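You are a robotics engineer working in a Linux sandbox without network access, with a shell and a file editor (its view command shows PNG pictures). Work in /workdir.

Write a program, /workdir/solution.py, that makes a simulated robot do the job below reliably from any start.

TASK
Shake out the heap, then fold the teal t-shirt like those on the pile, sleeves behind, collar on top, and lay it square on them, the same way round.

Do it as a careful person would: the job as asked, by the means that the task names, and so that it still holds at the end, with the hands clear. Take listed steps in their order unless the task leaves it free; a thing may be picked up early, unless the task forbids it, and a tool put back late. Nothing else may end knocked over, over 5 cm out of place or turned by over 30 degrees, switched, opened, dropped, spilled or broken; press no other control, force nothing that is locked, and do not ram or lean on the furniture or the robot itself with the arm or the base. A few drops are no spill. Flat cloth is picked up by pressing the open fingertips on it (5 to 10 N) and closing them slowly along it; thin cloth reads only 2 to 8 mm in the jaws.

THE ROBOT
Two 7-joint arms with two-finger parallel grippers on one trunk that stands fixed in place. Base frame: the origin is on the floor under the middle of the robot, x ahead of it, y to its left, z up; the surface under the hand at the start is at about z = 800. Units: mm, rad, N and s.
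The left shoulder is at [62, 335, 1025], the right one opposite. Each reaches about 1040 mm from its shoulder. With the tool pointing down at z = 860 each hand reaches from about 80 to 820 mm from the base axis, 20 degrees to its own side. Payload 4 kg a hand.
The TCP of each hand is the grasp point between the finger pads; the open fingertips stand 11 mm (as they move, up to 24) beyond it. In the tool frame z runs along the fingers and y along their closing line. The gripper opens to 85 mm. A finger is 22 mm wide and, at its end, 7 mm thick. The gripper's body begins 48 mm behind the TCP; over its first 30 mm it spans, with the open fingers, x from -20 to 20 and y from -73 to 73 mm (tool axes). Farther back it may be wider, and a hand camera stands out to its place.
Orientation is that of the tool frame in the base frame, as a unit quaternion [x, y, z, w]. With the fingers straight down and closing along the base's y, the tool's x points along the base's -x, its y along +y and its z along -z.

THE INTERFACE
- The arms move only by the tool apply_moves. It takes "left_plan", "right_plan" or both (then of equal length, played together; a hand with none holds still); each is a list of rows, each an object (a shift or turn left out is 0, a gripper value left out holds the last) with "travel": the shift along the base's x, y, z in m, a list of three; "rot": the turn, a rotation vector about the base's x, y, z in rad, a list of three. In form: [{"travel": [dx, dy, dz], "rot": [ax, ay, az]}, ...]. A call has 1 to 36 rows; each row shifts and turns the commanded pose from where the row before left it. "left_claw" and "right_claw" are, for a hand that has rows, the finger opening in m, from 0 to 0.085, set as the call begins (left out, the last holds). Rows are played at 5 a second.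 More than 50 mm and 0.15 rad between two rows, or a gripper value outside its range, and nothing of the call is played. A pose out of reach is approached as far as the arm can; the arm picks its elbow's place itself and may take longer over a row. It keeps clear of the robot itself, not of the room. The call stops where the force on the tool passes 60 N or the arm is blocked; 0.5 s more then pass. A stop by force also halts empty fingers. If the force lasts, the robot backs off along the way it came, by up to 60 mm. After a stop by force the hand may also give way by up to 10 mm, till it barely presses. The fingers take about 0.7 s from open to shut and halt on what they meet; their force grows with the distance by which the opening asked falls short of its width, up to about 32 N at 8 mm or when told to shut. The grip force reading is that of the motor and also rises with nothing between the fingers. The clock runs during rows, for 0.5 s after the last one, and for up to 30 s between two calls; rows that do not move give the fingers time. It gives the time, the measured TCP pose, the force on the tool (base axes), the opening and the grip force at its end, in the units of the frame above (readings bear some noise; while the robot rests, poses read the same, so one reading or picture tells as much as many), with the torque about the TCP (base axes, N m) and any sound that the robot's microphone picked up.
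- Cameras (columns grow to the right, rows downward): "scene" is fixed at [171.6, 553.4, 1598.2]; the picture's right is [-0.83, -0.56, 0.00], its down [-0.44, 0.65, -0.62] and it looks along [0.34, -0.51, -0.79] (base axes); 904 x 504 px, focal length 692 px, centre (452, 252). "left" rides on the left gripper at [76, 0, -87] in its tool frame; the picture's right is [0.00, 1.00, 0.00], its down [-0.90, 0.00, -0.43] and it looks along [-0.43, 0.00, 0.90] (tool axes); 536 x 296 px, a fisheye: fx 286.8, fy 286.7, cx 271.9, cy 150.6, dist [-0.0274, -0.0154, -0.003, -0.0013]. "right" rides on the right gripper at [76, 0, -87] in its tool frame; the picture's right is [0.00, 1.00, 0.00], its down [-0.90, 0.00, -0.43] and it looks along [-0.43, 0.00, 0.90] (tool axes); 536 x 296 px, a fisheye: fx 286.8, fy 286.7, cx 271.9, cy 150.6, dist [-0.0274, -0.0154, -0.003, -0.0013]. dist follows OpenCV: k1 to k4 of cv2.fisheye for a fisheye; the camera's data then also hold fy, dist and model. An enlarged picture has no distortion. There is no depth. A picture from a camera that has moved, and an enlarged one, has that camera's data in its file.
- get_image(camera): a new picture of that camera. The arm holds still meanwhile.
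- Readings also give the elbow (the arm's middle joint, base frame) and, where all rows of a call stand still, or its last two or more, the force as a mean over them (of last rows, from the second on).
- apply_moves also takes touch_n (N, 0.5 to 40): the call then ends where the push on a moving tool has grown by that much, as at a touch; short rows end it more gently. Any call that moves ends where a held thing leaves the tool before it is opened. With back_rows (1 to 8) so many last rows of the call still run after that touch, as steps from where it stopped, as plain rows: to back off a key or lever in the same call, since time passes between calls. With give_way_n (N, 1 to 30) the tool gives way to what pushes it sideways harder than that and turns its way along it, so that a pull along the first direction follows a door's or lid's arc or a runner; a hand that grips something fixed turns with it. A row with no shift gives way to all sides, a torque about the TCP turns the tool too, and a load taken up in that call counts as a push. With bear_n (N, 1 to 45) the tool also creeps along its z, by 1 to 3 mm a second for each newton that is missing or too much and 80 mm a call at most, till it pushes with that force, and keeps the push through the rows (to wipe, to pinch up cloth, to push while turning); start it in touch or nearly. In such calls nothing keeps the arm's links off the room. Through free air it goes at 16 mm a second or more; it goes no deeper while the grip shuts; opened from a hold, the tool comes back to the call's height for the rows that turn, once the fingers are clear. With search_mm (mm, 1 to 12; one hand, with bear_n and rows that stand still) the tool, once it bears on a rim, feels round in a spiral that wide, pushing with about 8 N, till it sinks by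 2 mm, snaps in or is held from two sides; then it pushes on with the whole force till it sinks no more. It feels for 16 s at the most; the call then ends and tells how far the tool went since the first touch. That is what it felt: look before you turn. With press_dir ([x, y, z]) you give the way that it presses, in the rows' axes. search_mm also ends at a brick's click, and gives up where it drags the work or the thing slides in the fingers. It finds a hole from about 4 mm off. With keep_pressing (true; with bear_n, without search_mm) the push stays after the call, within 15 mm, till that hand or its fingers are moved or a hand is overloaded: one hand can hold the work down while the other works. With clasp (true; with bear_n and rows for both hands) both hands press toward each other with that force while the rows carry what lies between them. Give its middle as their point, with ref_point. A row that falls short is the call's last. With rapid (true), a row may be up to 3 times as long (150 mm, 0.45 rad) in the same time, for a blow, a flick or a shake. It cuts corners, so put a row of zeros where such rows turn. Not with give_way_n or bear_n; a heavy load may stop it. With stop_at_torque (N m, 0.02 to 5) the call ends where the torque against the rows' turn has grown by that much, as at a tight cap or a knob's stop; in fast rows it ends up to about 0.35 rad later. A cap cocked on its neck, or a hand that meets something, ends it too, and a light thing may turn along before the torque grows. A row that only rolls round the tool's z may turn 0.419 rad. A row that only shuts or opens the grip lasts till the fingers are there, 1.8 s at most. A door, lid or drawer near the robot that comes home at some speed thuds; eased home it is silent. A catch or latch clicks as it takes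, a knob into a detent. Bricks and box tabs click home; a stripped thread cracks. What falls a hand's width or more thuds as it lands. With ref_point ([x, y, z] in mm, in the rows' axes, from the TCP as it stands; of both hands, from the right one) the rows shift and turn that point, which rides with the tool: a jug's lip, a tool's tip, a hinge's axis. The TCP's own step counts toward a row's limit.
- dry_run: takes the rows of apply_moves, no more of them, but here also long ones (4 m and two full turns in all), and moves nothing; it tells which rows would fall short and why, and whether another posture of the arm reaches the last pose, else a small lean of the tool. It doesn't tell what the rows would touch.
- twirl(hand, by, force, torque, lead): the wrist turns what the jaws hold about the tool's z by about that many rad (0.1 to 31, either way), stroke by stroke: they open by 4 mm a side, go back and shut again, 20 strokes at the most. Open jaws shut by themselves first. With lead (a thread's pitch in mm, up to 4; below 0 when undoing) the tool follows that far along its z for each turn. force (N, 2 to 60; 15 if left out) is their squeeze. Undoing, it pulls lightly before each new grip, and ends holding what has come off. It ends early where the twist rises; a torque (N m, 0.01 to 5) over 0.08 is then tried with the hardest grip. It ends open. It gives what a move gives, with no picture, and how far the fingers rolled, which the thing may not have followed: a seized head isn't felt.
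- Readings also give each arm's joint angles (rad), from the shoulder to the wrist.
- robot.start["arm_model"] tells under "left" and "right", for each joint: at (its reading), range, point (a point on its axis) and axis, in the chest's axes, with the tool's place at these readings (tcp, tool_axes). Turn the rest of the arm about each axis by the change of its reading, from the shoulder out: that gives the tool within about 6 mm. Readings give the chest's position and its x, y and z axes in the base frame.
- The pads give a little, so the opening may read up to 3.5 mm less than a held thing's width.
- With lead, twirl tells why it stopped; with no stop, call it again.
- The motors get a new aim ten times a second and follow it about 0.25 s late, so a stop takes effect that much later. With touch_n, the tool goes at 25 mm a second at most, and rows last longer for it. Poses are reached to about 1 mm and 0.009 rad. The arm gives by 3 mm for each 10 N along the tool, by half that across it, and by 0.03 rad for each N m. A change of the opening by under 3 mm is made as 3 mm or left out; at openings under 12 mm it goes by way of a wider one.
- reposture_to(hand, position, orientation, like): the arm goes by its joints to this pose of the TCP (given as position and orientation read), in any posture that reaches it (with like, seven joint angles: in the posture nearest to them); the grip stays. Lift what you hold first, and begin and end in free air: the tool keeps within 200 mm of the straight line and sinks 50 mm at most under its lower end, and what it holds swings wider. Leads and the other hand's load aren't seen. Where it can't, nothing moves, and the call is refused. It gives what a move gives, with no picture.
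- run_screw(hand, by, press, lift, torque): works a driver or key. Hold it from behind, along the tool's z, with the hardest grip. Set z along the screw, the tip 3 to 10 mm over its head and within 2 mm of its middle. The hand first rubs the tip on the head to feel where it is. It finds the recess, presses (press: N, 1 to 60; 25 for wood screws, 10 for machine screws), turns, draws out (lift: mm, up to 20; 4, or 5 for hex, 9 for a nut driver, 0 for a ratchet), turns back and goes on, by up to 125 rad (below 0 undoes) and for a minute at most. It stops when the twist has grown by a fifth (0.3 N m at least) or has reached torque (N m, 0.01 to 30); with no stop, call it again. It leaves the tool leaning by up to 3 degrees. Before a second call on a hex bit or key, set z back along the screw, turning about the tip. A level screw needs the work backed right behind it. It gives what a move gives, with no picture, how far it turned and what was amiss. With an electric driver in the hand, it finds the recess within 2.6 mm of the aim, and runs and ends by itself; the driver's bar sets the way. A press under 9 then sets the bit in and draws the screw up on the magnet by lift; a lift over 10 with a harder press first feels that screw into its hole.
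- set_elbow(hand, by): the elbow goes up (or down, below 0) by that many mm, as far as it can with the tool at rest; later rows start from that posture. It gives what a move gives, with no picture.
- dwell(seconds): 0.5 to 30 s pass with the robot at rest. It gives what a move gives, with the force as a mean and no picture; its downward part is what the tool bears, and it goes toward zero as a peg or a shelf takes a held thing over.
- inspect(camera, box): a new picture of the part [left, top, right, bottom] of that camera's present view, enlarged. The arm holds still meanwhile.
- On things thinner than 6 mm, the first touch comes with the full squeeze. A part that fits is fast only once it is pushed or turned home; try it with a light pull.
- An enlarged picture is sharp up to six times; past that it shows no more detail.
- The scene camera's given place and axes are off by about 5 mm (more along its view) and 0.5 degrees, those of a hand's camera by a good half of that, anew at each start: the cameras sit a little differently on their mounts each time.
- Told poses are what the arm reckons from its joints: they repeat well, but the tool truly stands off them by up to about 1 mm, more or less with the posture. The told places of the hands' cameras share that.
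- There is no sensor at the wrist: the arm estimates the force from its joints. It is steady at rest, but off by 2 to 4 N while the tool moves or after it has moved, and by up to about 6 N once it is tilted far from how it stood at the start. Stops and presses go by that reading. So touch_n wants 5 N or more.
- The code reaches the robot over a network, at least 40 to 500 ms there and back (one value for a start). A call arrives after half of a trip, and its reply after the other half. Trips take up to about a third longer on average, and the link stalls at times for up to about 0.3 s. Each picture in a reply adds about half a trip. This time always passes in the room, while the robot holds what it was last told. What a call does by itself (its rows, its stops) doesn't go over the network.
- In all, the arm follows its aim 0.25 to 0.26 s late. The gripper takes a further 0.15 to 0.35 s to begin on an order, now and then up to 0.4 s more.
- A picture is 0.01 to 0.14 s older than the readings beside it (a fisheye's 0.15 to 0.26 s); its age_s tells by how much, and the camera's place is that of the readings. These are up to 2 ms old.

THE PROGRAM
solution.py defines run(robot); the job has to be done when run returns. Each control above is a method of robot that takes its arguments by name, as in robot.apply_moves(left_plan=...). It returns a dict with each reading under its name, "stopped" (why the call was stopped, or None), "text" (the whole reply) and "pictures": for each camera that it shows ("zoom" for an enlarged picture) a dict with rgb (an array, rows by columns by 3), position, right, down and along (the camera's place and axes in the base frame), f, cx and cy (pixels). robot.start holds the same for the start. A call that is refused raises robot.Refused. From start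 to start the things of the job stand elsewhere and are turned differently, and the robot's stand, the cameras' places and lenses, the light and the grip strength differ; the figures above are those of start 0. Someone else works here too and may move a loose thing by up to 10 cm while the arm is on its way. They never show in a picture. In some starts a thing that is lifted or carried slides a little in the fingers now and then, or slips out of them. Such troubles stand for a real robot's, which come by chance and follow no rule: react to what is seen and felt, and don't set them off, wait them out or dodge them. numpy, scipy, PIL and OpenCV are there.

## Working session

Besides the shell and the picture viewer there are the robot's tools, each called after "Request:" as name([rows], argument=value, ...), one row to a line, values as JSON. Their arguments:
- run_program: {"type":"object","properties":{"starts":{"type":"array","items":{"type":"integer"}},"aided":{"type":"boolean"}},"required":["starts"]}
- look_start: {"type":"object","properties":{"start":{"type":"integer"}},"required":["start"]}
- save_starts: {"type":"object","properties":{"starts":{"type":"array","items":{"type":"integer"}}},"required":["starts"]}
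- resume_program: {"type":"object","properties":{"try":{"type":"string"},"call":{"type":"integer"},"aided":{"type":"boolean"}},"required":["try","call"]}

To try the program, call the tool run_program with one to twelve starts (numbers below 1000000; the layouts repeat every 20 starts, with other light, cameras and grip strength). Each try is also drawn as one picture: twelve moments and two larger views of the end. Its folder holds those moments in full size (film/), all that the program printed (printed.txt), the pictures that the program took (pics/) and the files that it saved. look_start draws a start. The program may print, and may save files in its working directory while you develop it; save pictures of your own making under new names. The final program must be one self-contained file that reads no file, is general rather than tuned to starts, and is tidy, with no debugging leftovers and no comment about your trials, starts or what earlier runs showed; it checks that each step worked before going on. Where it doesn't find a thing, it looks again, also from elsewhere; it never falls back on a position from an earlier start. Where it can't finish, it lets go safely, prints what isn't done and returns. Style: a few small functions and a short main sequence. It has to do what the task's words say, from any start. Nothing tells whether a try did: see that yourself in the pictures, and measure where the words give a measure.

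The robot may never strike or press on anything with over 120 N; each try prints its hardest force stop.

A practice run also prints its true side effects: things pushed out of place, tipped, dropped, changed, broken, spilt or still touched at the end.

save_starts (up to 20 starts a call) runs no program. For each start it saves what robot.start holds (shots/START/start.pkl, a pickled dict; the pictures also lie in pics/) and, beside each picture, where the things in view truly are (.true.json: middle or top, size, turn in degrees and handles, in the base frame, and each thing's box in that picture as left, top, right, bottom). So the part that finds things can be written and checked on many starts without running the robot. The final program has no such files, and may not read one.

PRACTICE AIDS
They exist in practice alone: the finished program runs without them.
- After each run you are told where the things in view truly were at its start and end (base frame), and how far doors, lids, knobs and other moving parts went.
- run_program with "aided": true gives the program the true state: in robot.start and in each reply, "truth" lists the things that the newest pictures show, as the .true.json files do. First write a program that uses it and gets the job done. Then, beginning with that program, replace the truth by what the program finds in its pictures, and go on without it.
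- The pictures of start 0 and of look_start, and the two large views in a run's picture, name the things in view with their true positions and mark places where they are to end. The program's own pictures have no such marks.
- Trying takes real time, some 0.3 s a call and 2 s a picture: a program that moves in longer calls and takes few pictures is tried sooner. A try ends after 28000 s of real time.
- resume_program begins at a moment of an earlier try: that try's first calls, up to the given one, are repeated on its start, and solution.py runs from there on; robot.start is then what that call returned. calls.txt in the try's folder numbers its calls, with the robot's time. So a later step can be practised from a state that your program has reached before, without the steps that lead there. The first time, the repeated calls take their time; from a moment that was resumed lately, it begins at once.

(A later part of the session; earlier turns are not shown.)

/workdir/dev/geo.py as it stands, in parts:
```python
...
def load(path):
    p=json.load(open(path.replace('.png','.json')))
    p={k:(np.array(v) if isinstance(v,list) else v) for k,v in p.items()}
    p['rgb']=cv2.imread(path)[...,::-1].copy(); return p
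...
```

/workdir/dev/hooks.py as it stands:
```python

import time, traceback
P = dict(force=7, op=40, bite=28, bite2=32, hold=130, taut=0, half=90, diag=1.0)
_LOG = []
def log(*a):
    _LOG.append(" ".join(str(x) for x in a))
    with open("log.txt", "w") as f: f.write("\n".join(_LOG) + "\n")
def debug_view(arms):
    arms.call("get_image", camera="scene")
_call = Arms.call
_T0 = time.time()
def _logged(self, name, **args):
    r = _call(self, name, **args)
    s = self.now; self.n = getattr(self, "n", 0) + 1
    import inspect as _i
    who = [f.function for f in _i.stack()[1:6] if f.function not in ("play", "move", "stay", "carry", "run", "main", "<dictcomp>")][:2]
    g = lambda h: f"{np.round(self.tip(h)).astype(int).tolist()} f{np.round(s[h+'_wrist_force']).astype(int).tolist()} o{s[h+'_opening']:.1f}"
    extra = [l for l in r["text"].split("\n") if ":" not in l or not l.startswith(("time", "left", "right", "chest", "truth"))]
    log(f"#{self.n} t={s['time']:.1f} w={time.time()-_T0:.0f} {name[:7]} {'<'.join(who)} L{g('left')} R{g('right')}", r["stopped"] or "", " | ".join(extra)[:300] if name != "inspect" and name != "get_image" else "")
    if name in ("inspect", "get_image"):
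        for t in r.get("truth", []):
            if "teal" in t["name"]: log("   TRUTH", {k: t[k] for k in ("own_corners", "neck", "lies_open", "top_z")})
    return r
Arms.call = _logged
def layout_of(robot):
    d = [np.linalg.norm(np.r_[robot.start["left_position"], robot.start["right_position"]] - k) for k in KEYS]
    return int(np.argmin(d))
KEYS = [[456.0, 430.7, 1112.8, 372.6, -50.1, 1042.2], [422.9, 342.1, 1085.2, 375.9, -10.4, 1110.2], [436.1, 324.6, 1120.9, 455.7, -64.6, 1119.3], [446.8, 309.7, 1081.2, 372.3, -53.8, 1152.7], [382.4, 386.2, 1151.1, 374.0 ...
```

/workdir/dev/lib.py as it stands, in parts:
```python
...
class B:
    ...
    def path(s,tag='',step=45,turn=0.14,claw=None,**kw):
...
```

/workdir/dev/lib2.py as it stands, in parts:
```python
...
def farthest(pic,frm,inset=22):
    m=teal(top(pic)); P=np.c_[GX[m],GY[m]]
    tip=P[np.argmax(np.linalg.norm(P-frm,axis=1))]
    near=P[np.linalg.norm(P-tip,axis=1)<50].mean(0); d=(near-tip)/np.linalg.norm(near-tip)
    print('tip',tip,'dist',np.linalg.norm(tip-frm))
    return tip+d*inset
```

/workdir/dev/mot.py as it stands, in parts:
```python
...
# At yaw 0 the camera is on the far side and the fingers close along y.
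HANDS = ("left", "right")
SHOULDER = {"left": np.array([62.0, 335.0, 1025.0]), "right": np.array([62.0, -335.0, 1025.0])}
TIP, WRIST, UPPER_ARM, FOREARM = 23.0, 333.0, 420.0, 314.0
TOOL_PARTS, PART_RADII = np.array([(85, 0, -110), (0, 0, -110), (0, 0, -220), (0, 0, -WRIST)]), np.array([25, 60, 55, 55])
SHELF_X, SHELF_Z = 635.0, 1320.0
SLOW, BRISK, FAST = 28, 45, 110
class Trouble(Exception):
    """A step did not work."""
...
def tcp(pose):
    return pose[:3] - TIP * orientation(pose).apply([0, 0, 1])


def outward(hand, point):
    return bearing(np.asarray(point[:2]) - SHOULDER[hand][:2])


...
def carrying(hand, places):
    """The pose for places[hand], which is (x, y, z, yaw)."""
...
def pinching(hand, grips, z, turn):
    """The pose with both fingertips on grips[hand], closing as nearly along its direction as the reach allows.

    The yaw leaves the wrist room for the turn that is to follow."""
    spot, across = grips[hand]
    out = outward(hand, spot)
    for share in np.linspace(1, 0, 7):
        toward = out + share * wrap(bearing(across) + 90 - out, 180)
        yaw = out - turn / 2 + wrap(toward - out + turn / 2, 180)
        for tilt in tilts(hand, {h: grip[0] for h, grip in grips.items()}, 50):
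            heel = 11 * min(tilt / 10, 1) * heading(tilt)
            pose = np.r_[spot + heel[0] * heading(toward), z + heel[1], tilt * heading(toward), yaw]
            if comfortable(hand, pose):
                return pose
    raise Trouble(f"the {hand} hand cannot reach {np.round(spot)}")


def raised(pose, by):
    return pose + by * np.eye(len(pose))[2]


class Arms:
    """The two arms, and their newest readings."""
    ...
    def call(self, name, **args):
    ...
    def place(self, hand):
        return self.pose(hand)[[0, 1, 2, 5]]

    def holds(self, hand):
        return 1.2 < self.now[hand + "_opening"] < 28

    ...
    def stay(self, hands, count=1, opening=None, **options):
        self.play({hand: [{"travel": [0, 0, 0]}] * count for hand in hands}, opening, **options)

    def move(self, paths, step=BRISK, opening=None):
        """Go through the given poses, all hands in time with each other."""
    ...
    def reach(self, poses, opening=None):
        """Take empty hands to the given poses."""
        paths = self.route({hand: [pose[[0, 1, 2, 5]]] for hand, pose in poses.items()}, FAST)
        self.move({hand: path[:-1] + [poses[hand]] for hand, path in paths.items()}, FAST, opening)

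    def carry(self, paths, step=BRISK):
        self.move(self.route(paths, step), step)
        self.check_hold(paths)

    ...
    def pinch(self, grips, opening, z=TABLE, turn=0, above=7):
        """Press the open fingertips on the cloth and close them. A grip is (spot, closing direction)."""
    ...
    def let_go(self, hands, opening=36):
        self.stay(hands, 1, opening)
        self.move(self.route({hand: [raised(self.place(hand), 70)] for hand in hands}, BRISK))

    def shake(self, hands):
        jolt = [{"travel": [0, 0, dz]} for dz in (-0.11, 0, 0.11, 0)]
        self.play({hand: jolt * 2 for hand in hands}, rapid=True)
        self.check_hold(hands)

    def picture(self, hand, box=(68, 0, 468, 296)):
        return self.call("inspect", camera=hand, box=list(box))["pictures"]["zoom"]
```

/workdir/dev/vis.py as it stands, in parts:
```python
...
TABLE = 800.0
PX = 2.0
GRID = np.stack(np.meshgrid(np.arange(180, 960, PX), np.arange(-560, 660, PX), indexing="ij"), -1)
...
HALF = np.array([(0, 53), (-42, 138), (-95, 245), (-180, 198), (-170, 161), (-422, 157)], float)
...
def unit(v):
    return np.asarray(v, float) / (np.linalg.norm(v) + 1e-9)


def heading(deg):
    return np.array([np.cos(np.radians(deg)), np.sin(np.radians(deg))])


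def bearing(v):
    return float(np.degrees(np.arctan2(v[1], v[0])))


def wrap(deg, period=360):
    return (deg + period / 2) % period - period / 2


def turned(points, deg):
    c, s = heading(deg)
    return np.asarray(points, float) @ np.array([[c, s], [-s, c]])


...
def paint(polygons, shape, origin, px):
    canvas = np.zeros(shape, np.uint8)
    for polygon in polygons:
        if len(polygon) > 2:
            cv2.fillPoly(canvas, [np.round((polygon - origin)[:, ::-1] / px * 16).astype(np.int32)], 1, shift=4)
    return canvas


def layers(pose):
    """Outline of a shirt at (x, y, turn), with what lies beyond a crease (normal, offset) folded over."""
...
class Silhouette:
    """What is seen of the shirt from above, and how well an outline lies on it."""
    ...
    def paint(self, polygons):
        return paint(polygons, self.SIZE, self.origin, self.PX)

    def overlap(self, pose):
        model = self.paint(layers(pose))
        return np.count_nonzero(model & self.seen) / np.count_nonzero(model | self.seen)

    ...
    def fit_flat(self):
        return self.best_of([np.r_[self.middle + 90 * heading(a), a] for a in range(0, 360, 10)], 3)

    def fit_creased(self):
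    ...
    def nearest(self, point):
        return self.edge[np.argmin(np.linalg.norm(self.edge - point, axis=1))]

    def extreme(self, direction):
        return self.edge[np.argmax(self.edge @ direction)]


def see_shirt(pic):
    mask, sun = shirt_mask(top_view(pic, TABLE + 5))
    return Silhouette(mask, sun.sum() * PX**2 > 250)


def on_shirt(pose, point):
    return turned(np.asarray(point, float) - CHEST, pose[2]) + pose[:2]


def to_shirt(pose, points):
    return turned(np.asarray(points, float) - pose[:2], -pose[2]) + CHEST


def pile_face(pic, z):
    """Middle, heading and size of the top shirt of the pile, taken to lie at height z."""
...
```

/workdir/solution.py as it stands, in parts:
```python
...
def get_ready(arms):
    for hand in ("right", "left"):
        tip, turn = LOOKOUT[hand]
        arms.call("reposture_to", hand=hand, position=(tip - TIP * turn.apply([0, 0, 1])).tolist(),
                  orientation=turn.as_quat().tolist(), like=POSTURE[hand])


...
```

```bash
cd /workdir && cat > dev/job.py <<'E'

# ---------------------------------------------------------------- the job
LOOKOUT = {"left": np.array([390.0, 230, 1310, 25, 0, 0]), "right": np.array([420.0, -250, 1180, 25, 0, 0])}
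POSTURE = {"left": [0.2, -0.1, 0, 1.2, 0, 1.7, 0], "right": [0.3, 0, 0, 1.5, 0, 1.3, 0]}
OTHER = {"left": "right", "right": "left"}
SIDE = {"left": 1, "right": -1}
MIDDLE = 230.0


def get_ready(arms):
    for hand in ("right", "left"):
        arms.call("reposture_to", hand=hand, position=tcp(LOOKOUT[hand]).tolist(),
                  orientation=orientation(LOOKOUT[hand]).as_quat().tolist(), like=POSTURE[hand])


def look(arms):
    arms.reach(LOOKOUT, 85)
    return see_shirt(arms.picture("left"))


def find_pile(arms):
    """Middle, heading and height of the pile's top, from two places."""
    pics = []
    for shift in (70, -70):
        arms.reach({"right": LOOKOUT["right"] + (0, shift, 0, 0, 0, 0)}, 85)
        pics.append(arms.picture("right"))
    levels = (TABLE, TABLE + 100)
    gaps = [pile_face(pics[0], z)[0][1] - pile_face(pics[1], z)[0][1] for z in levels]
    top = levels[0] + 100 * gaps[0] / (gaps[0] - gaps[1])
    faces = [pile_face(pic, top) for pic in pics]
    middle, turn, size = (np.mean([face[i] for face in faces], 0) for i in range(3))
    log("PILE", np.round(middle), round(turn, 1), round(top), np.round(size))
    return middle, turn, top


def edge_grip(shirt, near, inward, bite, opening):
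    """A grip with one finger on the table and the other on the cloth."""
    return shirt.nearest(near) + (bite - opening / 2) * inward, inward


def end_grip(shirt, end):
    inward = unit(shirt.points[np.linalg.norm(shirt.points - end, axis=1) < 50].mean(0) - end)
    return edge_grip(shirt, end, inward, P["endbite"], 40)


def between(arms):
    """Middle and span of the two hands, and the turn of the line between them (0 with the left one on the left)."""
    left, right = arms.pose("left")[:3], arms.pose("right")[:3]
    return (left + right) / 2, np.linalg.norm(left - right), wrap(bearing(left - right) - 90)


def carry_pair(arms, span, stations, step=BRISK):
    """Carry with both hands through stations (x, y, z, turn). The grips turn with the line between them."""
    middle, _, turn = between(arms)
    track = [np.r_[middle, turn]]
    for station in stations:
        track += list(np.linspace(track[-1], station, int(abs(station[3] - track[-1][3]) / 15) + 2)[1:])
    arms.carry({hand: [np.r_[s[:2] + turned((0, SIDE[hand] * span / 2), s[3]), s[2], arms.pose(hand)[5] + s[3] - turn] for s in track[1:]]
                for hand in HANDS}, step)


def hang_and_drag(arms, hand):
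    """Shake the shirt by the one point that the hand holds, and draw it out on the table towards that hand's side."""
    side, other = SIDE[hand], OTHER[hand]
    at = lambda y, z: (480, MIDDLE + side * y, z, 0)
    arms.reach({other: carrying(other, {other: (380, 520, 1200, 0) if other == "left" else (420, -200, 1150, 0)})})
    x, y, z, yaw = arms.place(hand)
    arms.carry({hand: [(min(x, 560), (y + MIDDLE) / 2, max(z, 1100), yaw / 2), at(30, 1400)]}, 90)
    arms.shake([hand])
    arms.carry({hand: [at(-170, 1290), at(30, 1030), at(240, 850)]})


def shake_out(arms, shirt):
    """Hang the shirt by its lowest end, hand after hand, till two opposite corners are held; lay it down by them."""
    hand = "right"
    if shirt.area < 45000:
        pose = pinching(hand, {hand: (shirt.middle, np.array([0, 1]))}, TABLE + 42, 0)
        arms.reach({hand: raised(pose, 130)}, 60)
        arms.move({hand: [pose]})
        arms.stay([hand], 1, 0)
    if not arms.holds(hand):
        arms.pinch({hand: end_grip(shirt, shirt.farthest(shirt.middle))}, 40)
    for drags in range(1, 6):
        hang_and_drag(arms, hand)
        holding, hand = hand, OTHER[hand]
        arms.reach({hand: np.array([390.0, MIDDLE + SIDE[hand] * 150, 1250, 25, 0, 0])}, 85)
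        shirt = see_shirt(arms.picture(hand))
        arms.pinch({hand: end_grip(shirt, shirt.farthest(arms.pose(holding)[:2]))}, 40)
        span = between(arms)[1]
        log("SPAN", drags, round(span), arms.now[hand + "_opening"])
        if drags == 5 or drags > 1 and span > P["span"]:
            break
        arms.let_go([holding])
    carry_pair(arms, span, [(440, MIDDLE, 1000, 0), (400, MIDDLE, 1270, 0)], 80)
    arms.shake(HANDS)
    carry_pair(arms, span, [(340, MIDDLE, 1170, 0), (500, MIDDLE, 960, 0), (670, MIDDLE, 820, 0)])
    arms.let_go(HANDS)


def recognise(shirt):
    """The pose of a shirt that lies open or once folded over, and how well it fits; None if it does neither."""
    if shirt.area < 70000:
        return None, 0
    flat, creased = shirt.fit_flat(), shirt.fit_creased()
    log("FIT", int(shirt.area), shirt.face_up, round(shirt.overlap(flat), 3), np.round(flat), round(shirt.overlap(creased), 3), np.round(creased))
    if shirt.overlap(flat) > max(0.84, shirt.overlap(creased) - 0.04):
        return flat, shirt.overlap(flat)
    return (creased, shirt.overlap(creased)) if shirt.overlap(creased) > 0.86 and creased[4] > 90 else (None, 0)


def shoulder_grips(shirt, pose):
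    """A grip on each shoulder: first the wearer's right one, then the left one."""
    grips = []
    for side in (1, -1) if shirt.face_up else (-1, 1):
        near = on_shirt(pose, (np.interp(P["hold"], HALF[:3, 1], HALF[:3, 0]), side * P["hold"]))
        inward = turned(unit((-1, -0.45 * side)), pose[2])
        if len(pose) == 5:
            normal = heading(pose[3])
            beyond = (near - pose[:2]) @ normal - pose[4]
            if beyond > 0:
                near, inward = near - 2 * beyond * normal, inward - 2 * (inward @ normal) * normal
        grips.append(edge_grip(shirt, near, inward, P["bite"], P["op"]))
    return grips


def spread(arms, shirt, pose):
    """Shake the shirt by its shoulders and lay it flat with the collar to the right, face down if the arms need not cross for it."""
    grips = shoulder_grips(shirt, pose)
    if abs(wrap(bearing(grips[0][0] - grips[1][0]) - 90)) > 105:
        grips.reverse()
    turn = wrap(bearing(grips[0][0] - grips[1][0]) - 90)
    arms.pinch(dict(zip(HANDS, grips)), P["op"], turn=90 - turn)
    (x, y, z), _, turn = between(arms)
    span = 2 * P["hold"] - 0.8 * P["bite"] + P["taut"]
    carry_pair(arms, span, [(x - 20, y + 40, z + 110, turn), (480, 190, 1130, turn / 2), (470, 200, 1300, 0)], 80)
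    arms.shake(HANDS)
    carry_pair(arms, span, [(490, 300, 1240, 45), (525, 410, 1170, 90)], 60)
    carry_pair(arms, span, [(525, 230, 960, 90), (525, 100, 840, 90), (525, 50, 808, 90)])
    arms.let_go(HANDS, P["op"])


def lay_flat(arms, shirt):
    for _ in range(9):
        pose, fit = recognise(shirt)
        if pose is None:
            shake_out(arms, shirt)
        elif len(pose) == 3 and fit > P["fit"] and not shirt.face_up and abs(wrap(pose[2] + 90)) < 15:
            return shirt, pose
        else:
            spread(arms, shirt, pose)
            P["fit"] -= 0.01
        shirt = look(arms)
    raise Trouble("the shirt will not lie flat")


def fold_over(arms, direction, lengths, rise, height):
    """Take each grip by its length along the direction, in an arc, and let go."""
    paths = {}
    for hand, length in lengths.items():
        start = arms.place(hand)
        paths[hand] = [start + np.r_[direction * length * (1 - np.cos(a)) / 2, rise * a / np.pi + height * length / 2 * np.sin(a), 0]
                       for a in np.linspace(0, np.pi, 9)[1:]]
    arms.carry(paths)
    arms.let_go(HANDS, 28)


def side_edge(shirt, pose, side):
    """How far out from the middle line the shirt's edge lies on one side, at the chest and near the hem."""
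    along, across = to_shirt(pose, shirt.points).T
    return np.array([np.median([np.max(side * across[abs(along - a) < 5], initial=0) for a in range(mid - 50, mid + 51, 10)]) for mid in (-115, -350)])


def fold_side(arms, shirt, pose, side, creases):
    inward = turned((0, -side), pose[2])
    grips = {"right": edge_grip(shirt, on_shirt(pose, (-112, side * 238)), inward, P["bite"], P["op"]),
             "left": edge_grip(shirt, on_shirt(pose, (-385, side * 157)), inward, P["bite1"], P["op1"])}
    arms.pinch(grips, P["op"])
    lengths = {hand: 2 * (side * to_shirt(pose, arms.pose(hand)[:2])[1] - crease) - P["slack"] for hand, crease in zip(("right", "left"), creases)}
    log("FOLD", side, creases, lengths)
    fold_over(arms, inward, lengths, 10, 0.7)


def end_grips(shirt, pose, end, bite, opening):
    """Grips on the two corners at the collar's end (1) or the other end (-1): the far one first."""
    far, near = side_edge(shirt, pose, 1)[(1 - end) // 2], side_edge(shirt, pose, -1)[(1 - end) // 2]
    along, across = to_shirt(pose, shirt.points).T
    grips = []
    for out in (far - P["inset"], P["inset"] - near):
        edge = end * np.max(end * along[abs(across - out) < 6])
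        inward = turned(unit((-end, -P["diag"] * np.sign(out))), pose[2])
        grips.append((on_shirt(pose, (edge, out)) + (bite - opening / 2) * inward, inward))
    return grips


def fold_hem(arms, shirt, pose):
    targets = end_grips(shirt, pose, 1, P["bite"], P["op"])
    arms.pinch(dict(zip(HANDS, end_grips(shirt, pose, -1, P["bite"], P["op"]))), P["op"])
    up = heading(pose[2])
    lengths = {hand: (spot - arms.pose(hand)[:2]) @ up - P["short"] for hand, (spot, _) in zip(HANDS, targets)}
    log("HEM", lengths)
    fold_over(arms, up, lengths, 16, 0.65)


def lay_on_pile(arms, shirt, pose, pile, halved):
    centre, turn, top = pile
    bite, opening = (P["bite2"], P["op2"])
    arms.pinch(dict(zip(HANDS, end_grips(shirt, pose, 1, bite, opening)[::-1])), opening, turn=-90, above=15)
    (x, y, z), span, now = between(arms)
    at = lambda ahead, up: (*(centre + ahead * heading(turn)), top + up, turn)
    if halved:
        carry_pair(arms, span, [(x, y + 50, z + 100, now), (x - 20, y + 130, z + 210, now), (x - 40, y + 130, z + 320, now)])
        debug_view(arms)
        carry_pair(arms, span, [(440, 60, top + 290, turn), at(-105, 270)])
        debug_view(arms)
        carry_pair(arms, span, [at(-105, 205), at(-50, 170), at(30, 105), at(80, 50), at(100, 18)], SLOW)
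    else:
        carry_pair(arms, span, [(x, y + 60, z + 130, now), (x - 20, y + 170, z + 300, now), (x - 50, y + 200, z + 460, now)])
        debug_view(arms)
        carry_pair(arms, span, [(480, 60, top + 440, turn), at(60, 430)])
        arms.stay(HANDS, 3)
        debug_view(arms)
        carry_pair(arms, span, [at(60, 385), at(-115, 205)], SLOW)
        debug_view(arms)
        carry_pair(arms, span, [at(-50, 170), at(30, 105), at(80, 50), at(100, 18)], SLOW)
    debug_view(arms)
    arms.let_go(HANDS, opening)


def put_down(arms):
    """Empty the hands over the table, whatever has gone wrong."""
    high = [hand for hand in HANDS if arms.holds(hand) and (arms.pose(hand)[2] > TABLE + 40 or arms.pose(hand)[1] < -20)]
    arms.let_go([hand for hand in HANDS if hand not in high[-1:]])
    if high:
        hang_and_drag(arms, high[-1])
        arms.let_go(high[-1:])


def fold_and_stack(arms):
    shirt, pose = lay_flat(arms, look(arms))
    close_view(arms)
    fold_side(arms, shirt, pose, 1, (94, 94))
    shirt = look(arms); close_view(arms)
    log("EDGE", side_edge(shirt, pose, 1), side_edge(shirt, pose, -1))
    fold_side(arms, shirt, pose, -1, (94, 94))
    shirt = look(arms); close_view(arms)
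    log("EDGE", side_edge(shirt, pose, 1), side_edge(shirt, pose, -1))
    if P["halved"]:
        fold_hem(arms, shirt, pose)
        shirt = look(arms); close_view(arms)
    lay_on_pile(arms, shirt, pose, find_pile(arms), P["halved"])
    arms.reach(LOOKOUT, 85)
    arms.picture("right", (168, 20, 368, 220))
    debug_view(arms)


def main(arms):
    get_ready(arms)
    for attempt in range(3):
        try:
            return fold_and_stack(arms)
        except Trouble as why:
            log("TROUBLE", why)
            put_down(arms)
E
python3 - <<'E'
s=open('/workdir/dev/vis.py').read()
s=s.replace('''    def extreme(self, direction):
        return self.edge[np.argmax(self.edge @ direction)]''','''    def farthest(self, point):
        return self.edge[np.argmax(np.linalg.norm(self.edge - point, axis=1))]''')
open('/workdir/dev/vis.py','w').write(s)
h=open('/workdir/dev/hooks.py').read()
keys=h[h.index('def layout_of'):]
open('/workdir/dev/hooks.py','w').write('''
import time, traceback
P = dict(force=7, op=40, bite=28, bite1=24, op1=40, bite2=34, op2=46, hold=165, taut=0, endbite=28, span=360, fit=0.945, slack=10, inset=22, diag=0.0, short=10, halved=True)
_LOG = []
def log(*a):
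    _LOG.append(" ".join(str(x) for x in a))
    with open("log.txt", "w") as f: f.write("\\n".join(_LOG) + "\\n")
def debug_view(arms):
    arms.call("get_image", camera="scene")
def close_view(arms):
    arms.picture("left", (148, 0, 388, 240))
_T0 = time.time()
def _logged(self, name, **args):
    self.n = getattr(self, "n", 0) + 1
    try: r = getattr(self.robot, name)(**args)
    except self.robot.Refused as why:
        log("REFUSED", name, why); raise Trouble(why) from None
    self.now.update(r); s = self.now
    import inspect as _i
    who = [f.function for f in _i.stack()[1:7] if f.function not in ("play", "move", "stay", "carry", "run", "main", "<dictcomp>")][:2]
    g = lambda h: f"{np.round(self.pose(h)).astype(int).tolist()} f{np.round(s[h+'_wrist_force']).astype(int).tolist()} o{s[h+'_opening']:.1f}"
    extra = [l for l in r["text"].split("\\n") if ":" not in l or not l.startswith(("time", "left", "right", "chest", "truth"))]
    pics = name in ("inspect", "get_image")
    log(f"#{self.n} t={s['time']:.1f} w={time.time()-_T0:.0f} {name[:7]} {'<'.join(who)} L{g('left')} R{g('right')}", r["stopped"] or "", "" if pics else " | ".join(extra)[:400])
    if not pics: log("      q", np.round(s["left_joint angles"], 1).tolist(), np.round(s["right_joint angles"], 1).tolist())
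    else:
        for t in r.get("truth", []):
            if "teal" in t["name"]: log("   TRUTH", {k: t[k] for k in ("own_corners", "neck", "lies_open", "top_z", "corners")})
    if r.get("stopped"): raise Trouble(r["stopped"])
    return r
Arms.call = _logged
'''+keys)
E
cat > dev/e5.py <<'E'

def synth(pose, polys=None, face_up=False):
    polys = polys if polys is not None else layers(np.array(pose, float))
    return Silhouette(paint(polys, GRID.shape[:2], GRID[0, 0], PX) > 0, face_up)
def air(arms, k):
    get_ready(arms)
    shirt = look(arms)
    if hasattr(arms.robot, "fake"): pass
    else:
        pose = pinching("left", {"left": (shirt.middle, np.array([0, 1]))}, TABLE + 30, 0)
        arms.reach({"left": raised(pose, 130)}, 70); arms.move({"left": [pose]}); arms.stay(["left"], 1, 0)
        arms.carry({"left": [(480, 200, 1250, 0), (450, 720, 1250, 0), (450, 720, 1000, 0)]}); arms.let_go(["left"], 80)
    Arms.holds = lambda self, hand: True
    look(arms)
    def step(name, f, *a):
        try: f(arms, *a); look(arms); log("OK", name)
        except Trouble as why:
            log("TROUBLE", name, why); arms.let_go(HANDS); look(arms)
    flat = np.array([525, 95, 270.0])
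    strip = lambda n: synth(None, [on_shirt(flat, [(0, 53), (-20, 94), (-n, 94), (-n, -94), (-20, -94), (0, -53)])])
    if k % 2 == 0:
        for p in ([520, 170, 225.0], [520, 290, 135.0]):
            for up in (False, True): step(f"spread {p} {up}", spread, synth(p, None, up), np.array(p))
        step("spread flat up", spread, synth(flat, None, True), flat)
        step("spread flat down", spread, synth(flat, None, False), flat)
    else:
        step("far", fold_side, synth(flat), flat, 1, (94, 94))
        step("near", fold_side, synth(flat), flat, -1, (94, 94))
        step("hem", fold_hem, strip(422), flat)
        pile = find_pile(arms)
        step("H", lay_on_pile, strip(220), flat, pile, True)
        step("S", lay_on_pile, strip(422), flat, pile, False)
        P["diag"] = 1.0
        step("hem diag", fold_hem, strip(422), flat)
        step("H diag", lay_on_pile, strip(220), flat, pile, True)
def run(robot):
    try: air(Arms(robot), layout_of(robot))
    except Exception: log(traceback.format_exc())
E
cat > dev/fake.py <<'E'
import sys,pickle,os; sys.path.insert(0,'/workdir/dev'); sys.path.insert(0,'/workdir')
import numpy as np
from scipy.spatial.transform import Rotation as R
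from geo import load
class Fake:
    fake=True
    class Refused(Exception): pass
    def __init__(s,k):
        s.start=pickle.load(open(f'/workdir/shots/{k}/start.pkl','rb')); s.s=dict(s.start); s.s['text']=''; s.s['stopped']=None
    def reposture_to(s,hand,position,orientation,like):
        s.s[hand+'_position']=position; s.s[hand+'_orientation']=orientation; return dict(s.s)
    def apply_moves(s,rapid=False,**a):
        m=3 if rapid else 1
        for h in ('left','right'):
            for r in a.get(h+'_plan',[]):
                assert np.linalg.norm(r['travel'])<=0.05*m and np.linalg.norm(r.get('rot',[0,0,0]))<=0.15*m,(r,m)
                s.s[h+'_position']=list(np.array(s.s[h+'_position'])+1000*np.array(r['travel']))
                s.s[h+'_orientation']=list((R.from_rotvec(r.get('rot',[0,0,0]))*R.from_quat(s.s[h+'_orientation'])).as_quat())
            if h+'_claw' in a: s.s[h+'_opening']=max(a[h+'_claw']*1000,2.5)
        s.s['time']+=0.2*len(a.get('left_plan',a.get('right_plan')))+0.7
        return dict(s.s)
    def inspect(s,camera,box):
        return dict(s.s,pictures={'zoom':load('/workdir/runs/004_start1/pics/'+('005' if camera=='left' or s.s['right_position'][1]>-250 else '006')+'_zoom.png')})
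    def get_image(s,camera): return dict(s.s)
if __name__=='__main__':
    import solution; os.chdir('/tmp'); solution.run(Fake(int(sys.argv[1])))
E
cat dev/vis.py dev/mot.py dev/job.py dev/hooks.py dev/e5.py > solution.py; for k in 0 1; do python3 dev/fake.py $k; grep -v '^#\|^      q' /tmp/log.txt; tail -3 /tmp/log.txt | cut -c1-100; done
```

```text
OK spread [520, 170, 225.0] False
OK spread [520, 170, 225.0] True
TROUBLE spread [520, 290, 135.0] False the left hand fell short
TROUBLE spread [520, 290, 135.0] True the left hand fell short
OK spread flat up
OK spread flat down
      q [0.3, 0.3, 0.8, 1.4, -0.2, 1.6, -2.7] [0.6, 0.3, -0.2, 1.5, 0.0, 1.3, 2.4]
#78 t=145.6 w=1 inspect picture<look L[390, 230, 1310, 25, 0, 0] f[0, 0, 0] o85.0 R[420, -250, 1180,
OK spread flat down
FOLD 1 (94, 94) {'right': np.float64(262.63426168535443), 'left': np.float64(107.99999999999989)}
OK far
FOLD -1 (94, 94) {'right': np.float64(260.0), 'left': np.float64(108.00000000000011)}
OK near
HEM {'left': np.float64(390.00000001600006), 'right': np.float64(392.80331736386313)}
OK hem
PILE [ 452. -166.] 8.3 854 [214. 179.]
OK H
OK S
HEM {'left': np.float64(394.6862915090153), 'right': np.float64(401.28255766422535)}
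OK hem diag
OK H diag
      q [2.1, -0.7, 1.3, 1.6, 0.7, 1.7, 2.4] [0.8, 0.3, 0.0, 1.3, -0.0, 1.6, 2.4]
#91 t=131.2 w=1 inspect picture<look L[390, 230, 1310, 25, 0, 0] f[0, 0, 0] o85.0 R[420, -250, 1180,
OK H diag
```

```bash
cd /workdir && python3 dev/fake.py 0; grep -v '^      q' /tmp/log.txt | cut -c1-170 | sed -n 28,56p
```

```text
#27 t=45.0 w=0 apply_m let_go<spread L[371, 50, 808, 19, -18, -25] f[0, 0, 0] o40.0 R[679, 50, 808, 7, 4, 23] f[0, 0, 0] o40.0  
#28 t=46.1 w=0 apply_m let_go<spread L[371, 50, 878, 19, -18, -25] f[0, 0, 0] o40.0 R[679, 50, 878, 8, 5, 23] f[0, 0, 0] o40.0  
#29 t=48.0 w=0 apply_m reach<look L[390, 230, 1310, 25, 0, 0] f[0, 0, 0] o85.0 R[420, -250, 1180, 25, 0, 0] f[0, 0, 0] o85.0  
#30 t=48.0 w=0 inspect picture<look L[390, 230, 1310, 25, 0, 0] f[0, 0, 0] o85.0 R[420, -250, 1180, 25, 0, 0] f[0, 0, 0] o85.0  
OK spread [520, 170, 225.0] True
#31 t=50.1 w=0 apply_m reach<pinch L[609, 431, 890, 0, 0, 21] f[0, 0, 0] o40.0 R[383, 211, 893, 6, 17, 69] f[0, 0, 0] o40.0  
#32 t=51.4 w=0 apply_m pinch<spread L[609, 431, 807, 0, 0, 21] f[0, 0, 0] o40.0 R[383, 211, 810, 6, 17, 69] f[0, 0, 0] o40.0  
#33 t=53.3 w=0 apply_m pinch<spread L[609, 431, 807, 0, 0, 21] f[0, 0, 0] o40.0 R[383, 211, 810, 6, 17, 69] f[0, 0, 0] o40.0  
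#34 t=54.2 w=0 apply_m pinch<spread L[609, 431, 807, 0, 0, 21] f[0, 0, 0] o2.5 R[383, 211, 810, 6, 17, 69] f[0, 0, 0] o2.5  
#35 t=56.9 w=0 apply_m carry_pair<spread L[470, 354, 1300, 18, 1, 67] f[0, 0, 0] o2.5 R[470, 46, 1300, 22, 20, 115] f[0, 0, 0] o2.5  
#36 t=59.2 w=0 apply_m shake<spread L[470, 354, 1300, 18, 1, 67] f[0, 0, 0] o2.5 R[470, 46, 1300, 22, 20, 115] f[0, 0, 0] o2.5  
#37 t=63.1 w=0 apply_m carry_pair<spread L[371, 410, 1170, 25, 6, 157] f[0, 0, 0] o2.5 R[679, 410, 1170, 47, 57, 205] f[0, 0, 0] o2.5  
#38 t=66.8 w=0 apply_m carry_pair<spread L[371, 50, 808, 19, -18, -203] f[0, 0, 0] o2.5 R[679, 50, 808, 7, 4, 205] f[0, 0, 0] o2.5  
TROUBLE spread [520, 290, 135.0] False the left hand fell short
#39 t=67.7 w=0 apply_m let_go<step L[371, 50, 808, 19, -18, -203] f[0, 0, 0] o36.0 R[679, 50, 808, 7, 4, 205] f[0, 0, 0] o36.0  
#40 t=68.8 w=0 apply_m let_go<step L[371, 50, 878, 19, -18, -203] f[0, 0, 0] o36.0 R[679, 50, 878, 8, 5, 205] f[0, 0, 0] o36.0  
#41 t=72.5 w=0 apply_m reach<look L[390, 230, 1310, 25, 0, 0] f[0, 0, 0] o85.0 R[420, -250, 1180, 25, 0, 0] f[0, 0, 0] o85.0  
#42 t=72.5 w=0 inspect picture<look L[390, 230, 1310, 25, 0, 0] f[0, 0, 0] o85.0 R[420, -250, 1180, 25, 0, 0] f[0, 0, 0] o85.0  
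#43 t=74.6 w=0 apply_m reach<pinch L[609, 431, 890, 0, 0, 21] f[0, 0, 0] o40.0 R[383, 211, 893, 6, 17, 69] f[0, 0, 0] o40.0  
#44 t=75.9 w=0 apply_m pinch<spread L[609, 431, 807, 0, 0, 21] f[0, 0, 0] o40.0 R[383, 211, 810, 6, 17, 69] f[0, 0, 0] o40.0  
#45 t=77.8 w=0 apply_m pinch<spread L[609, 431, 807, 0, 0, 21] f[0, 0, 0] o40.0 R[383, 211, 810, 6, 17, 69] f[0, 0, 0] o40.0  
#46 t=78.7 w=0 apply_m pinch<spread L[609, 431, 807, 0, 0, 21] f[0, 0, 0] o2.5 R[383, 211, 810, 6, 17, 69] f[0, 0, 0] o2.5  
#47 t=81.4 w=0 apply_m carry_pair<spread L[470, 354, 1300, 18, 1, 67] f[0, 0, 0] o2.5 R[470, 46, 1300, 22, 20, 115] f[0, 0, 0] o2.5  
#48 t=83.7 w=0 apply_m shake<spread L[470, 354, 1300, 18, 1, 67] f[0, 0, 0] o2.5 R[470, 46, 1300, 22, 20, 115] f[0, 0, 0] o2.5  
#49 t=87.6 w=1 apply_m carry_pair<spread L[371, 410, 1170, 25, 6, 157] f[0, 0, 0] o2.5 R[679, 410, 1170, 47, 57, 205] f[0, 0, 0] o2.5  
#50 t=91.3 w=1 apply_m carry_pair<spread L[371, 50, 808, 19, -18, -203] f[0, 0, 0] o2.5 R[679, 50, 808, 7, 4, 205] f[0, 0, 0] o2.5  
TROUBLE spread [520, 290, 135.0] True the left hand fell short
#51 t=92.2 w=1 apply_m let_go<step L[371, 50, 808, 19, -18, -203] f[0, 0, 0] o36.0 R[679, 50, 808, 7, 4, 205] f[0, 0, 0] o36.0  
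#52 t=93.3 w=1 apply_m let_go<step L[371, 50, 878, 19, -18, -203] f[0, 0, 0] o36.0 R[679, 50, 878, 8, 5, 205] f[0, 0, 0] o36.0  
```

```bash
cd /workdir && python3 - <<'E'
s=open('dev/mot.py').read()
s=s.replace("""    out = outward(hand, spot)
    for share""","""    out = outward(hand, spot)
    easy = (out - 40 * SIDE[hand] - turn) / 2
    for share""").replace("yaw = out - turn / 2 + wrap(toward - out + turn / 2, 180)","yaw = easy + wrap(toward - easy, 180)")
s=s.replace('HANDS = ("left", "right")\n','HANDS = ("left", "right")\nOTHER = {"left": "right", "right": "left"}\nSIDE = {"left": 1, "right": -1}\n')
open('dev/mot.py','w').write(s)
s=open('dev/job.py').read()
s=s.replace('OTHER = {"left": "right", "right": "left"}\nSIDE = {"left": 1, "right": -1}\n','')
open('dev/job.py','w').write(s)
E
cat dev/vis.py dev/mot.py dev/job.py dev/hooks.py dev/e5.py > solution.py; for k in 0 1; do python3 dev/fake.py $k; grep -v '^#\|^      q' /tmp/log.txt; done
```

```text
OK spread [520, 170, 225.0] False
OK spread [520, 170, 225.0] True
OK spread [520, 290, 135.0] False
OK spread [520, 290, 135.0] True
OK spread flat up
OK spread flat down
FOLD 1 (94, 94) {'right': np.float64(262.63426168535443), 'left': np.float64(107.99999999999989)}
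OK far
FOLD -1 (94, 94) {'right': np.float64(260.0), 'left': np.float64(108.00000000000011)}
OK near
HEM {'left': np.float64(390.00000001600006), 'right': np.float64(392.80331736386313)}
OK hem
PILE [ 452. -166.] 8.3 854 [214. 179.]
OK H
OK S
HEM {'left': np.float64(394.6862915090153), 'right': np.float64(401.28255766422535)}
OK hem diag
OK H diag
```

Request:
run_program(starts=[0,1,11], aided=true)

```text
start 0: the program ran to its end; ended at 241 s after 78 calls; force stops 0; side effects: none; picture: runs/006_start0/film.png
truly, at the start (base frame, mm): teal t-shirt middle [490.0, 159.0, 832.0], its own corners (two of the hem, then the upper outer ends) [[411.0, 155.0, 801.0], [483.0, 163.0, 801.0], [539.0, 61.0, 801.0], [435.0, 236.0, 801.0]], the middle of its top edge [574.0, 137.0, 805.0], 21% lying open; folded red t-shirt middle [442.0, -258.0, 837.0], turned -91.0 degrees; folded blue t-shirt middle [443.0, -264.0, 816.0], turned -92.0 degrees; shirt board middle [442.0, -261.0, 803.0], turned -92.0 degrees
truly, at the end (base frame, mm): teal t-shirt middle [388.0, 249.0, 813.0], its own corners (two of the hem, then the upper outer ends) [[279.0, 277.0, 801.0], [426.0, 329.0, 802.0], [349.0, 374.0, 801.0], [332.0, 28.0, 812.0]], the middle of its top edge [363.0, 270.0, 832.0], 42% lying open; folded red t-shirt middle [442.0, -258.0, 837.0], turned -91.0 degrees; folded blue t-shirt middle [443.0, -264.0, 816.0], turned -92.0 degrees; shirt board middle [442.0, -261.0, 803.0], turned -92.0 degrees

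start 1: the program ran to its end; ended at 188 s after 85 calls; force stops 0; side effects: none; picture: runs/006_start1/film.png
truly, at the start (base frame, mm): teal t-shirt middle [484.0, 141.0, 832.0], its own corners (two of the hem, then the upper outer ends) [[563.0, 146.0, 801.0], [491.0, 137.0, 801.0], [435.0, 239.0, 801.0], [539.0, 64.0, 801.0]], the middle of its top edge [400.0, 163.0, 805.0], 20% lying open; folded red t-shirt middle [455.0, -168.0, 837.0], turned -83.0 degrees; folded blue t-shirt middle [459.0, -168.0, 816.0], turned -84.0 degrees; shirt board middle [455.0, -171.0, 803.0], turned -83.0 degrees
truly, at the end (base frame, mm): teal t-shirt middle [504.0, 135.0, 826.0], its own corners (two of the hem, then the upper outer ends) [[560.0, 148.0, 801.0], [492.0, 135.0, 801.0], [413.0, 220.0, 801.0], [539.0, 66.0, 801.0]], the middle of its top edge [399.0, 156.0, 805.0], 20% lying open; folded red t-shirt middle [458.0, -171.0, 837.0], turned -78.0 degrees; folded blue t-shirt middle [461.0, -168.0, 816.0], turned -82.0 degrees; shirt board middle [455.0, -171.0, 803.0], turned -83.0 degrees

start 11: the program ran to its end; ended at 160 s after 84 calls; force stops 0; side effects: none; picture: runs/006_start11/film.png
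truly, at the start (base frame, mm): teal t-shirt middle [484.0, 141.0, 832.0], its own corners (two of the hem, then the upper outer ends) [[563.0, 146.0, 801.0], [491.0, 137.0, 801.0], [435.0, 239.0, 801.0], [539.0, 64.0, 801.0]], the middle of its top edge [400.0, 163.0, 805.0], 20% lying open; folded red t-shirt middle [455.0, -318.0, 837.0], turned -81.0 degrees; folded blue t-shirt middle [459.0, -316.0, 816.0], turned -82.0 degrees; shirt board middle [456.0, -320.0, 803.0], turned -82.0 degrees
truly, at the end (base frame, mm): teal t-shirt middle [469.0, 140.0, 825.0], its own corners (two of the hem, then the upper outer ends) [[559.0, 149.0, 802.0], [488.0, 157.0, 802.0], [430.0, 242.0, 801.0], [524.0, 55.0, 801.0]], the middle of its top edge [389.0, 174.0, 804.0], 22% lying open; folded red t-shirt middle [455.0, -318.0, 837.0], turned -81.0 degrees; folded blue t-shirt middle [459.0, -316.0, 816.0], turned -82.0 degrees; shirt board middle [456.0, -320.0, 803.0], turned -82.0 degrees
```

```bash
cd /workdir; for k in 0 1 11; do echo == $k; grep -v '^#\|^      q\|TRUTH' runs/006_start$k/log.txt | cut -c1-200; done; cut -c1-330 runs/006_start1/log.txt | grep -v TRUTH | sed -n 5,24p
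```

```text
== 0
OK spread [520, 170, 225.0] False
OK spread [520, 170, 225.0] True
OK spread [520, 290, 135.0] False
OK spread [520, 290, 135.0] True
OK spread flat up
OK spread flat down
== 1
FOLD 1 (94, 94) {'right': np.float64(263.61397305639366), 'left': np.float64(108.0720475996635)}
TROUBLE far stopped in row 3 (right hand): the held thing left the tool; the commanded pose is now the measured one
FOLD -1 (94, 94) {'right': np.float64(264.4718744967174), 'left': np.float64(106.86987322222035)}
OK near
HEM {'left': np.float64(388.20000000799996), 'right': np.float64(393.2578036229371)}
OK hem
PILE [ 453. -160.] 7.0 829 [223. 187.]
TROUBLE H stopped in row 1 (right hand): the held thing left the tool; the commanded pose is now the measured one
OK S
HEM {'left': np.float64(394.25041034015237), 'right': np.float64(402.49883932801083)}
OK hem diag
OK H diag
== 11
FOLD 1 (94, 94) {'right': np.float64(263.9002825268401), 'left': np.float64(107.33501791329388)}
OK far
FOLD -1 (94, 94) {'right': np.float64(261.40166416052136), 'left': np.float64(105.73502857354356)}
OK near
TROUBLE hem stopped in row 1 (left hand): the held thing left the tool; the commanded pose is now the measured one
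PILE [ 453. -315.] 9.7 853 [216. 178.]
TROUBLE H stopped in row 1 (right hand): the held thing left the tool; the commanded pose is now the measured one
OK S
HEM {'left': np.float64(395.0505079263483), 'right': np.float64(402.36913180112634)}
OK hem diag
OK H diag
#3 t=18.4 w=16 apply_m reach<look L[390, 230, 1310, 25, 0, 0] f[1, 1, 0] o85.2 R[420, -250, 1180, 25, 0, 0] f[1, 0, -1] o85.2  
      q [0.3, -0.1, -0.2, 1.1, 0.2, 1.7, -0.4] [0.0, -0.2, -0.2, 1.6, 0.1, 1.3, -0.3]
#4 t=18.4 w=18 inspect picture<look L[390, 230, 1310, 25, 0, 0] f[1, 1, 0] o85.2 R[420, -250, 1180, 25, 0, 0] f[1, 0, -1] o85.2  
#5 t=19.9 w=19 apply_m reach<look L[390, 230, 1310, 25, 0, 0] f[1, 1, 0] o85.2 R[420, -250, 1180, 25, 0, 0] f[0, 0, -1] o85.2  
      q [0.3, -0.1, -0.2, 1.1, 0.2, 1.7, -0.4] [0.0, -0.2, -0.2, 1.6, 0.1, 1.3, -0.3]
#6 t=19.9 w=20 inspect picture<look L[390, 230, 1310, 25, 0, 0] f[1, 1, 0] o85.2 R[420, -250, 1180, 25, 0, 0] f[0, 0, -1] o85.2  
#7 t=23.8 w=23 apply_m reach<pinch L[678, 387, 891, 0, 6, -90] f[0, -1, 1] o39.6 R[755, 116, 901, 8, 44, 80] f[-2, 0, 0] o39.6  
      q [-0.2, 0.9, -0.4, 1.0, 0.4, 1.3, 1.4] [0.1, 1.2, -0.8, 0.6, 0.1, 1.0, 1.1]
#8 t=25.2 w=24 apply_m pinch<fold_side L[678, 386, 807, 0, 6, -90] f[-1, 1, 0] o39.6 R[756, 112, 811, 7, 43, 80] f[-1, 0, 2] o39.6  
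      q [-0.2, 1.0, -0.3, 1.1, 0.4, 1.2, 1.4] [0.1, 1.3, -0.8, 0.7, 0.1, 0.9, 1.1]
#9 t=27.2 w=26 apply_m pinch<fold_side L[678, 386, 801, 0, 6, -90] f[-3, 0, 7] o40.1 R[756, 112, 807, 7, 43, 80] f[-3, 0, 6] o40.1  
      q [-0.2, 1.0, -0.3, 1.1, 0.4, 1.1, 1.4] [0.1, 1.4, -0.8, 0.7, 0.1, 0.9, 1.2]
#10 t=29.7 w=28 apply_m pinch<fold_side L[678, 386, 802, 0, 6, -90] f[-1, 1, 7] o0.0 R[756, 112, 808, 7, 44, 81] f[-4, -2, 7] o0.0  
      q [-0.2, 1.0, -0.3, 1.1, 0.4, 1.1, 1.4] [0.1, 1.4, -0.8, 0.7, 0.1, 0.9, 1.2]
FOLD 1 (94, 94) {'right': np.float64(263.61397305639366), 'left': np.float64(108.0720475996635)}
#11 t=31.2 w=31 apply_m fold_over<fold_side L[675, 387, 805, 3, 4, -90] f[0, 1, 0] o0.0 R[749, 114, 817, 13, 29, 81] f[-1, 2, 1] o0.0 stopped in row 3 (right hand): the held thing left the tool; the commanded pose is now the measured one stopped in row 3 (right hand): the held thing left the tool; the commanded pose is now the m
      q [-0.2, 0.9, -0.4, 1.2, 0.4, 1.1, 1.4] [0.3, 1.2, -0.6, 0.7, 0.2, 0.8, 0.9]
TROUBLE far stopped in row 3 (right hand): the held thing left the tool; the commanded pose is now the measured one
#12 t=32.9 w=32 apply_m let_go<step L[675, 386, 805, 3, 4, -90] f[0, 1, 0] o36.0 R[749, 114, 817, 13, 29, 81] f[0, 0, 1] o36.0  
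      q [-0.2, 0.9, -0.4, 1.2, 0.4, 1.1, 1.4] [0.3, 1.2, -0.6, 0.7, 0.2, 0.8, 0.9]
```

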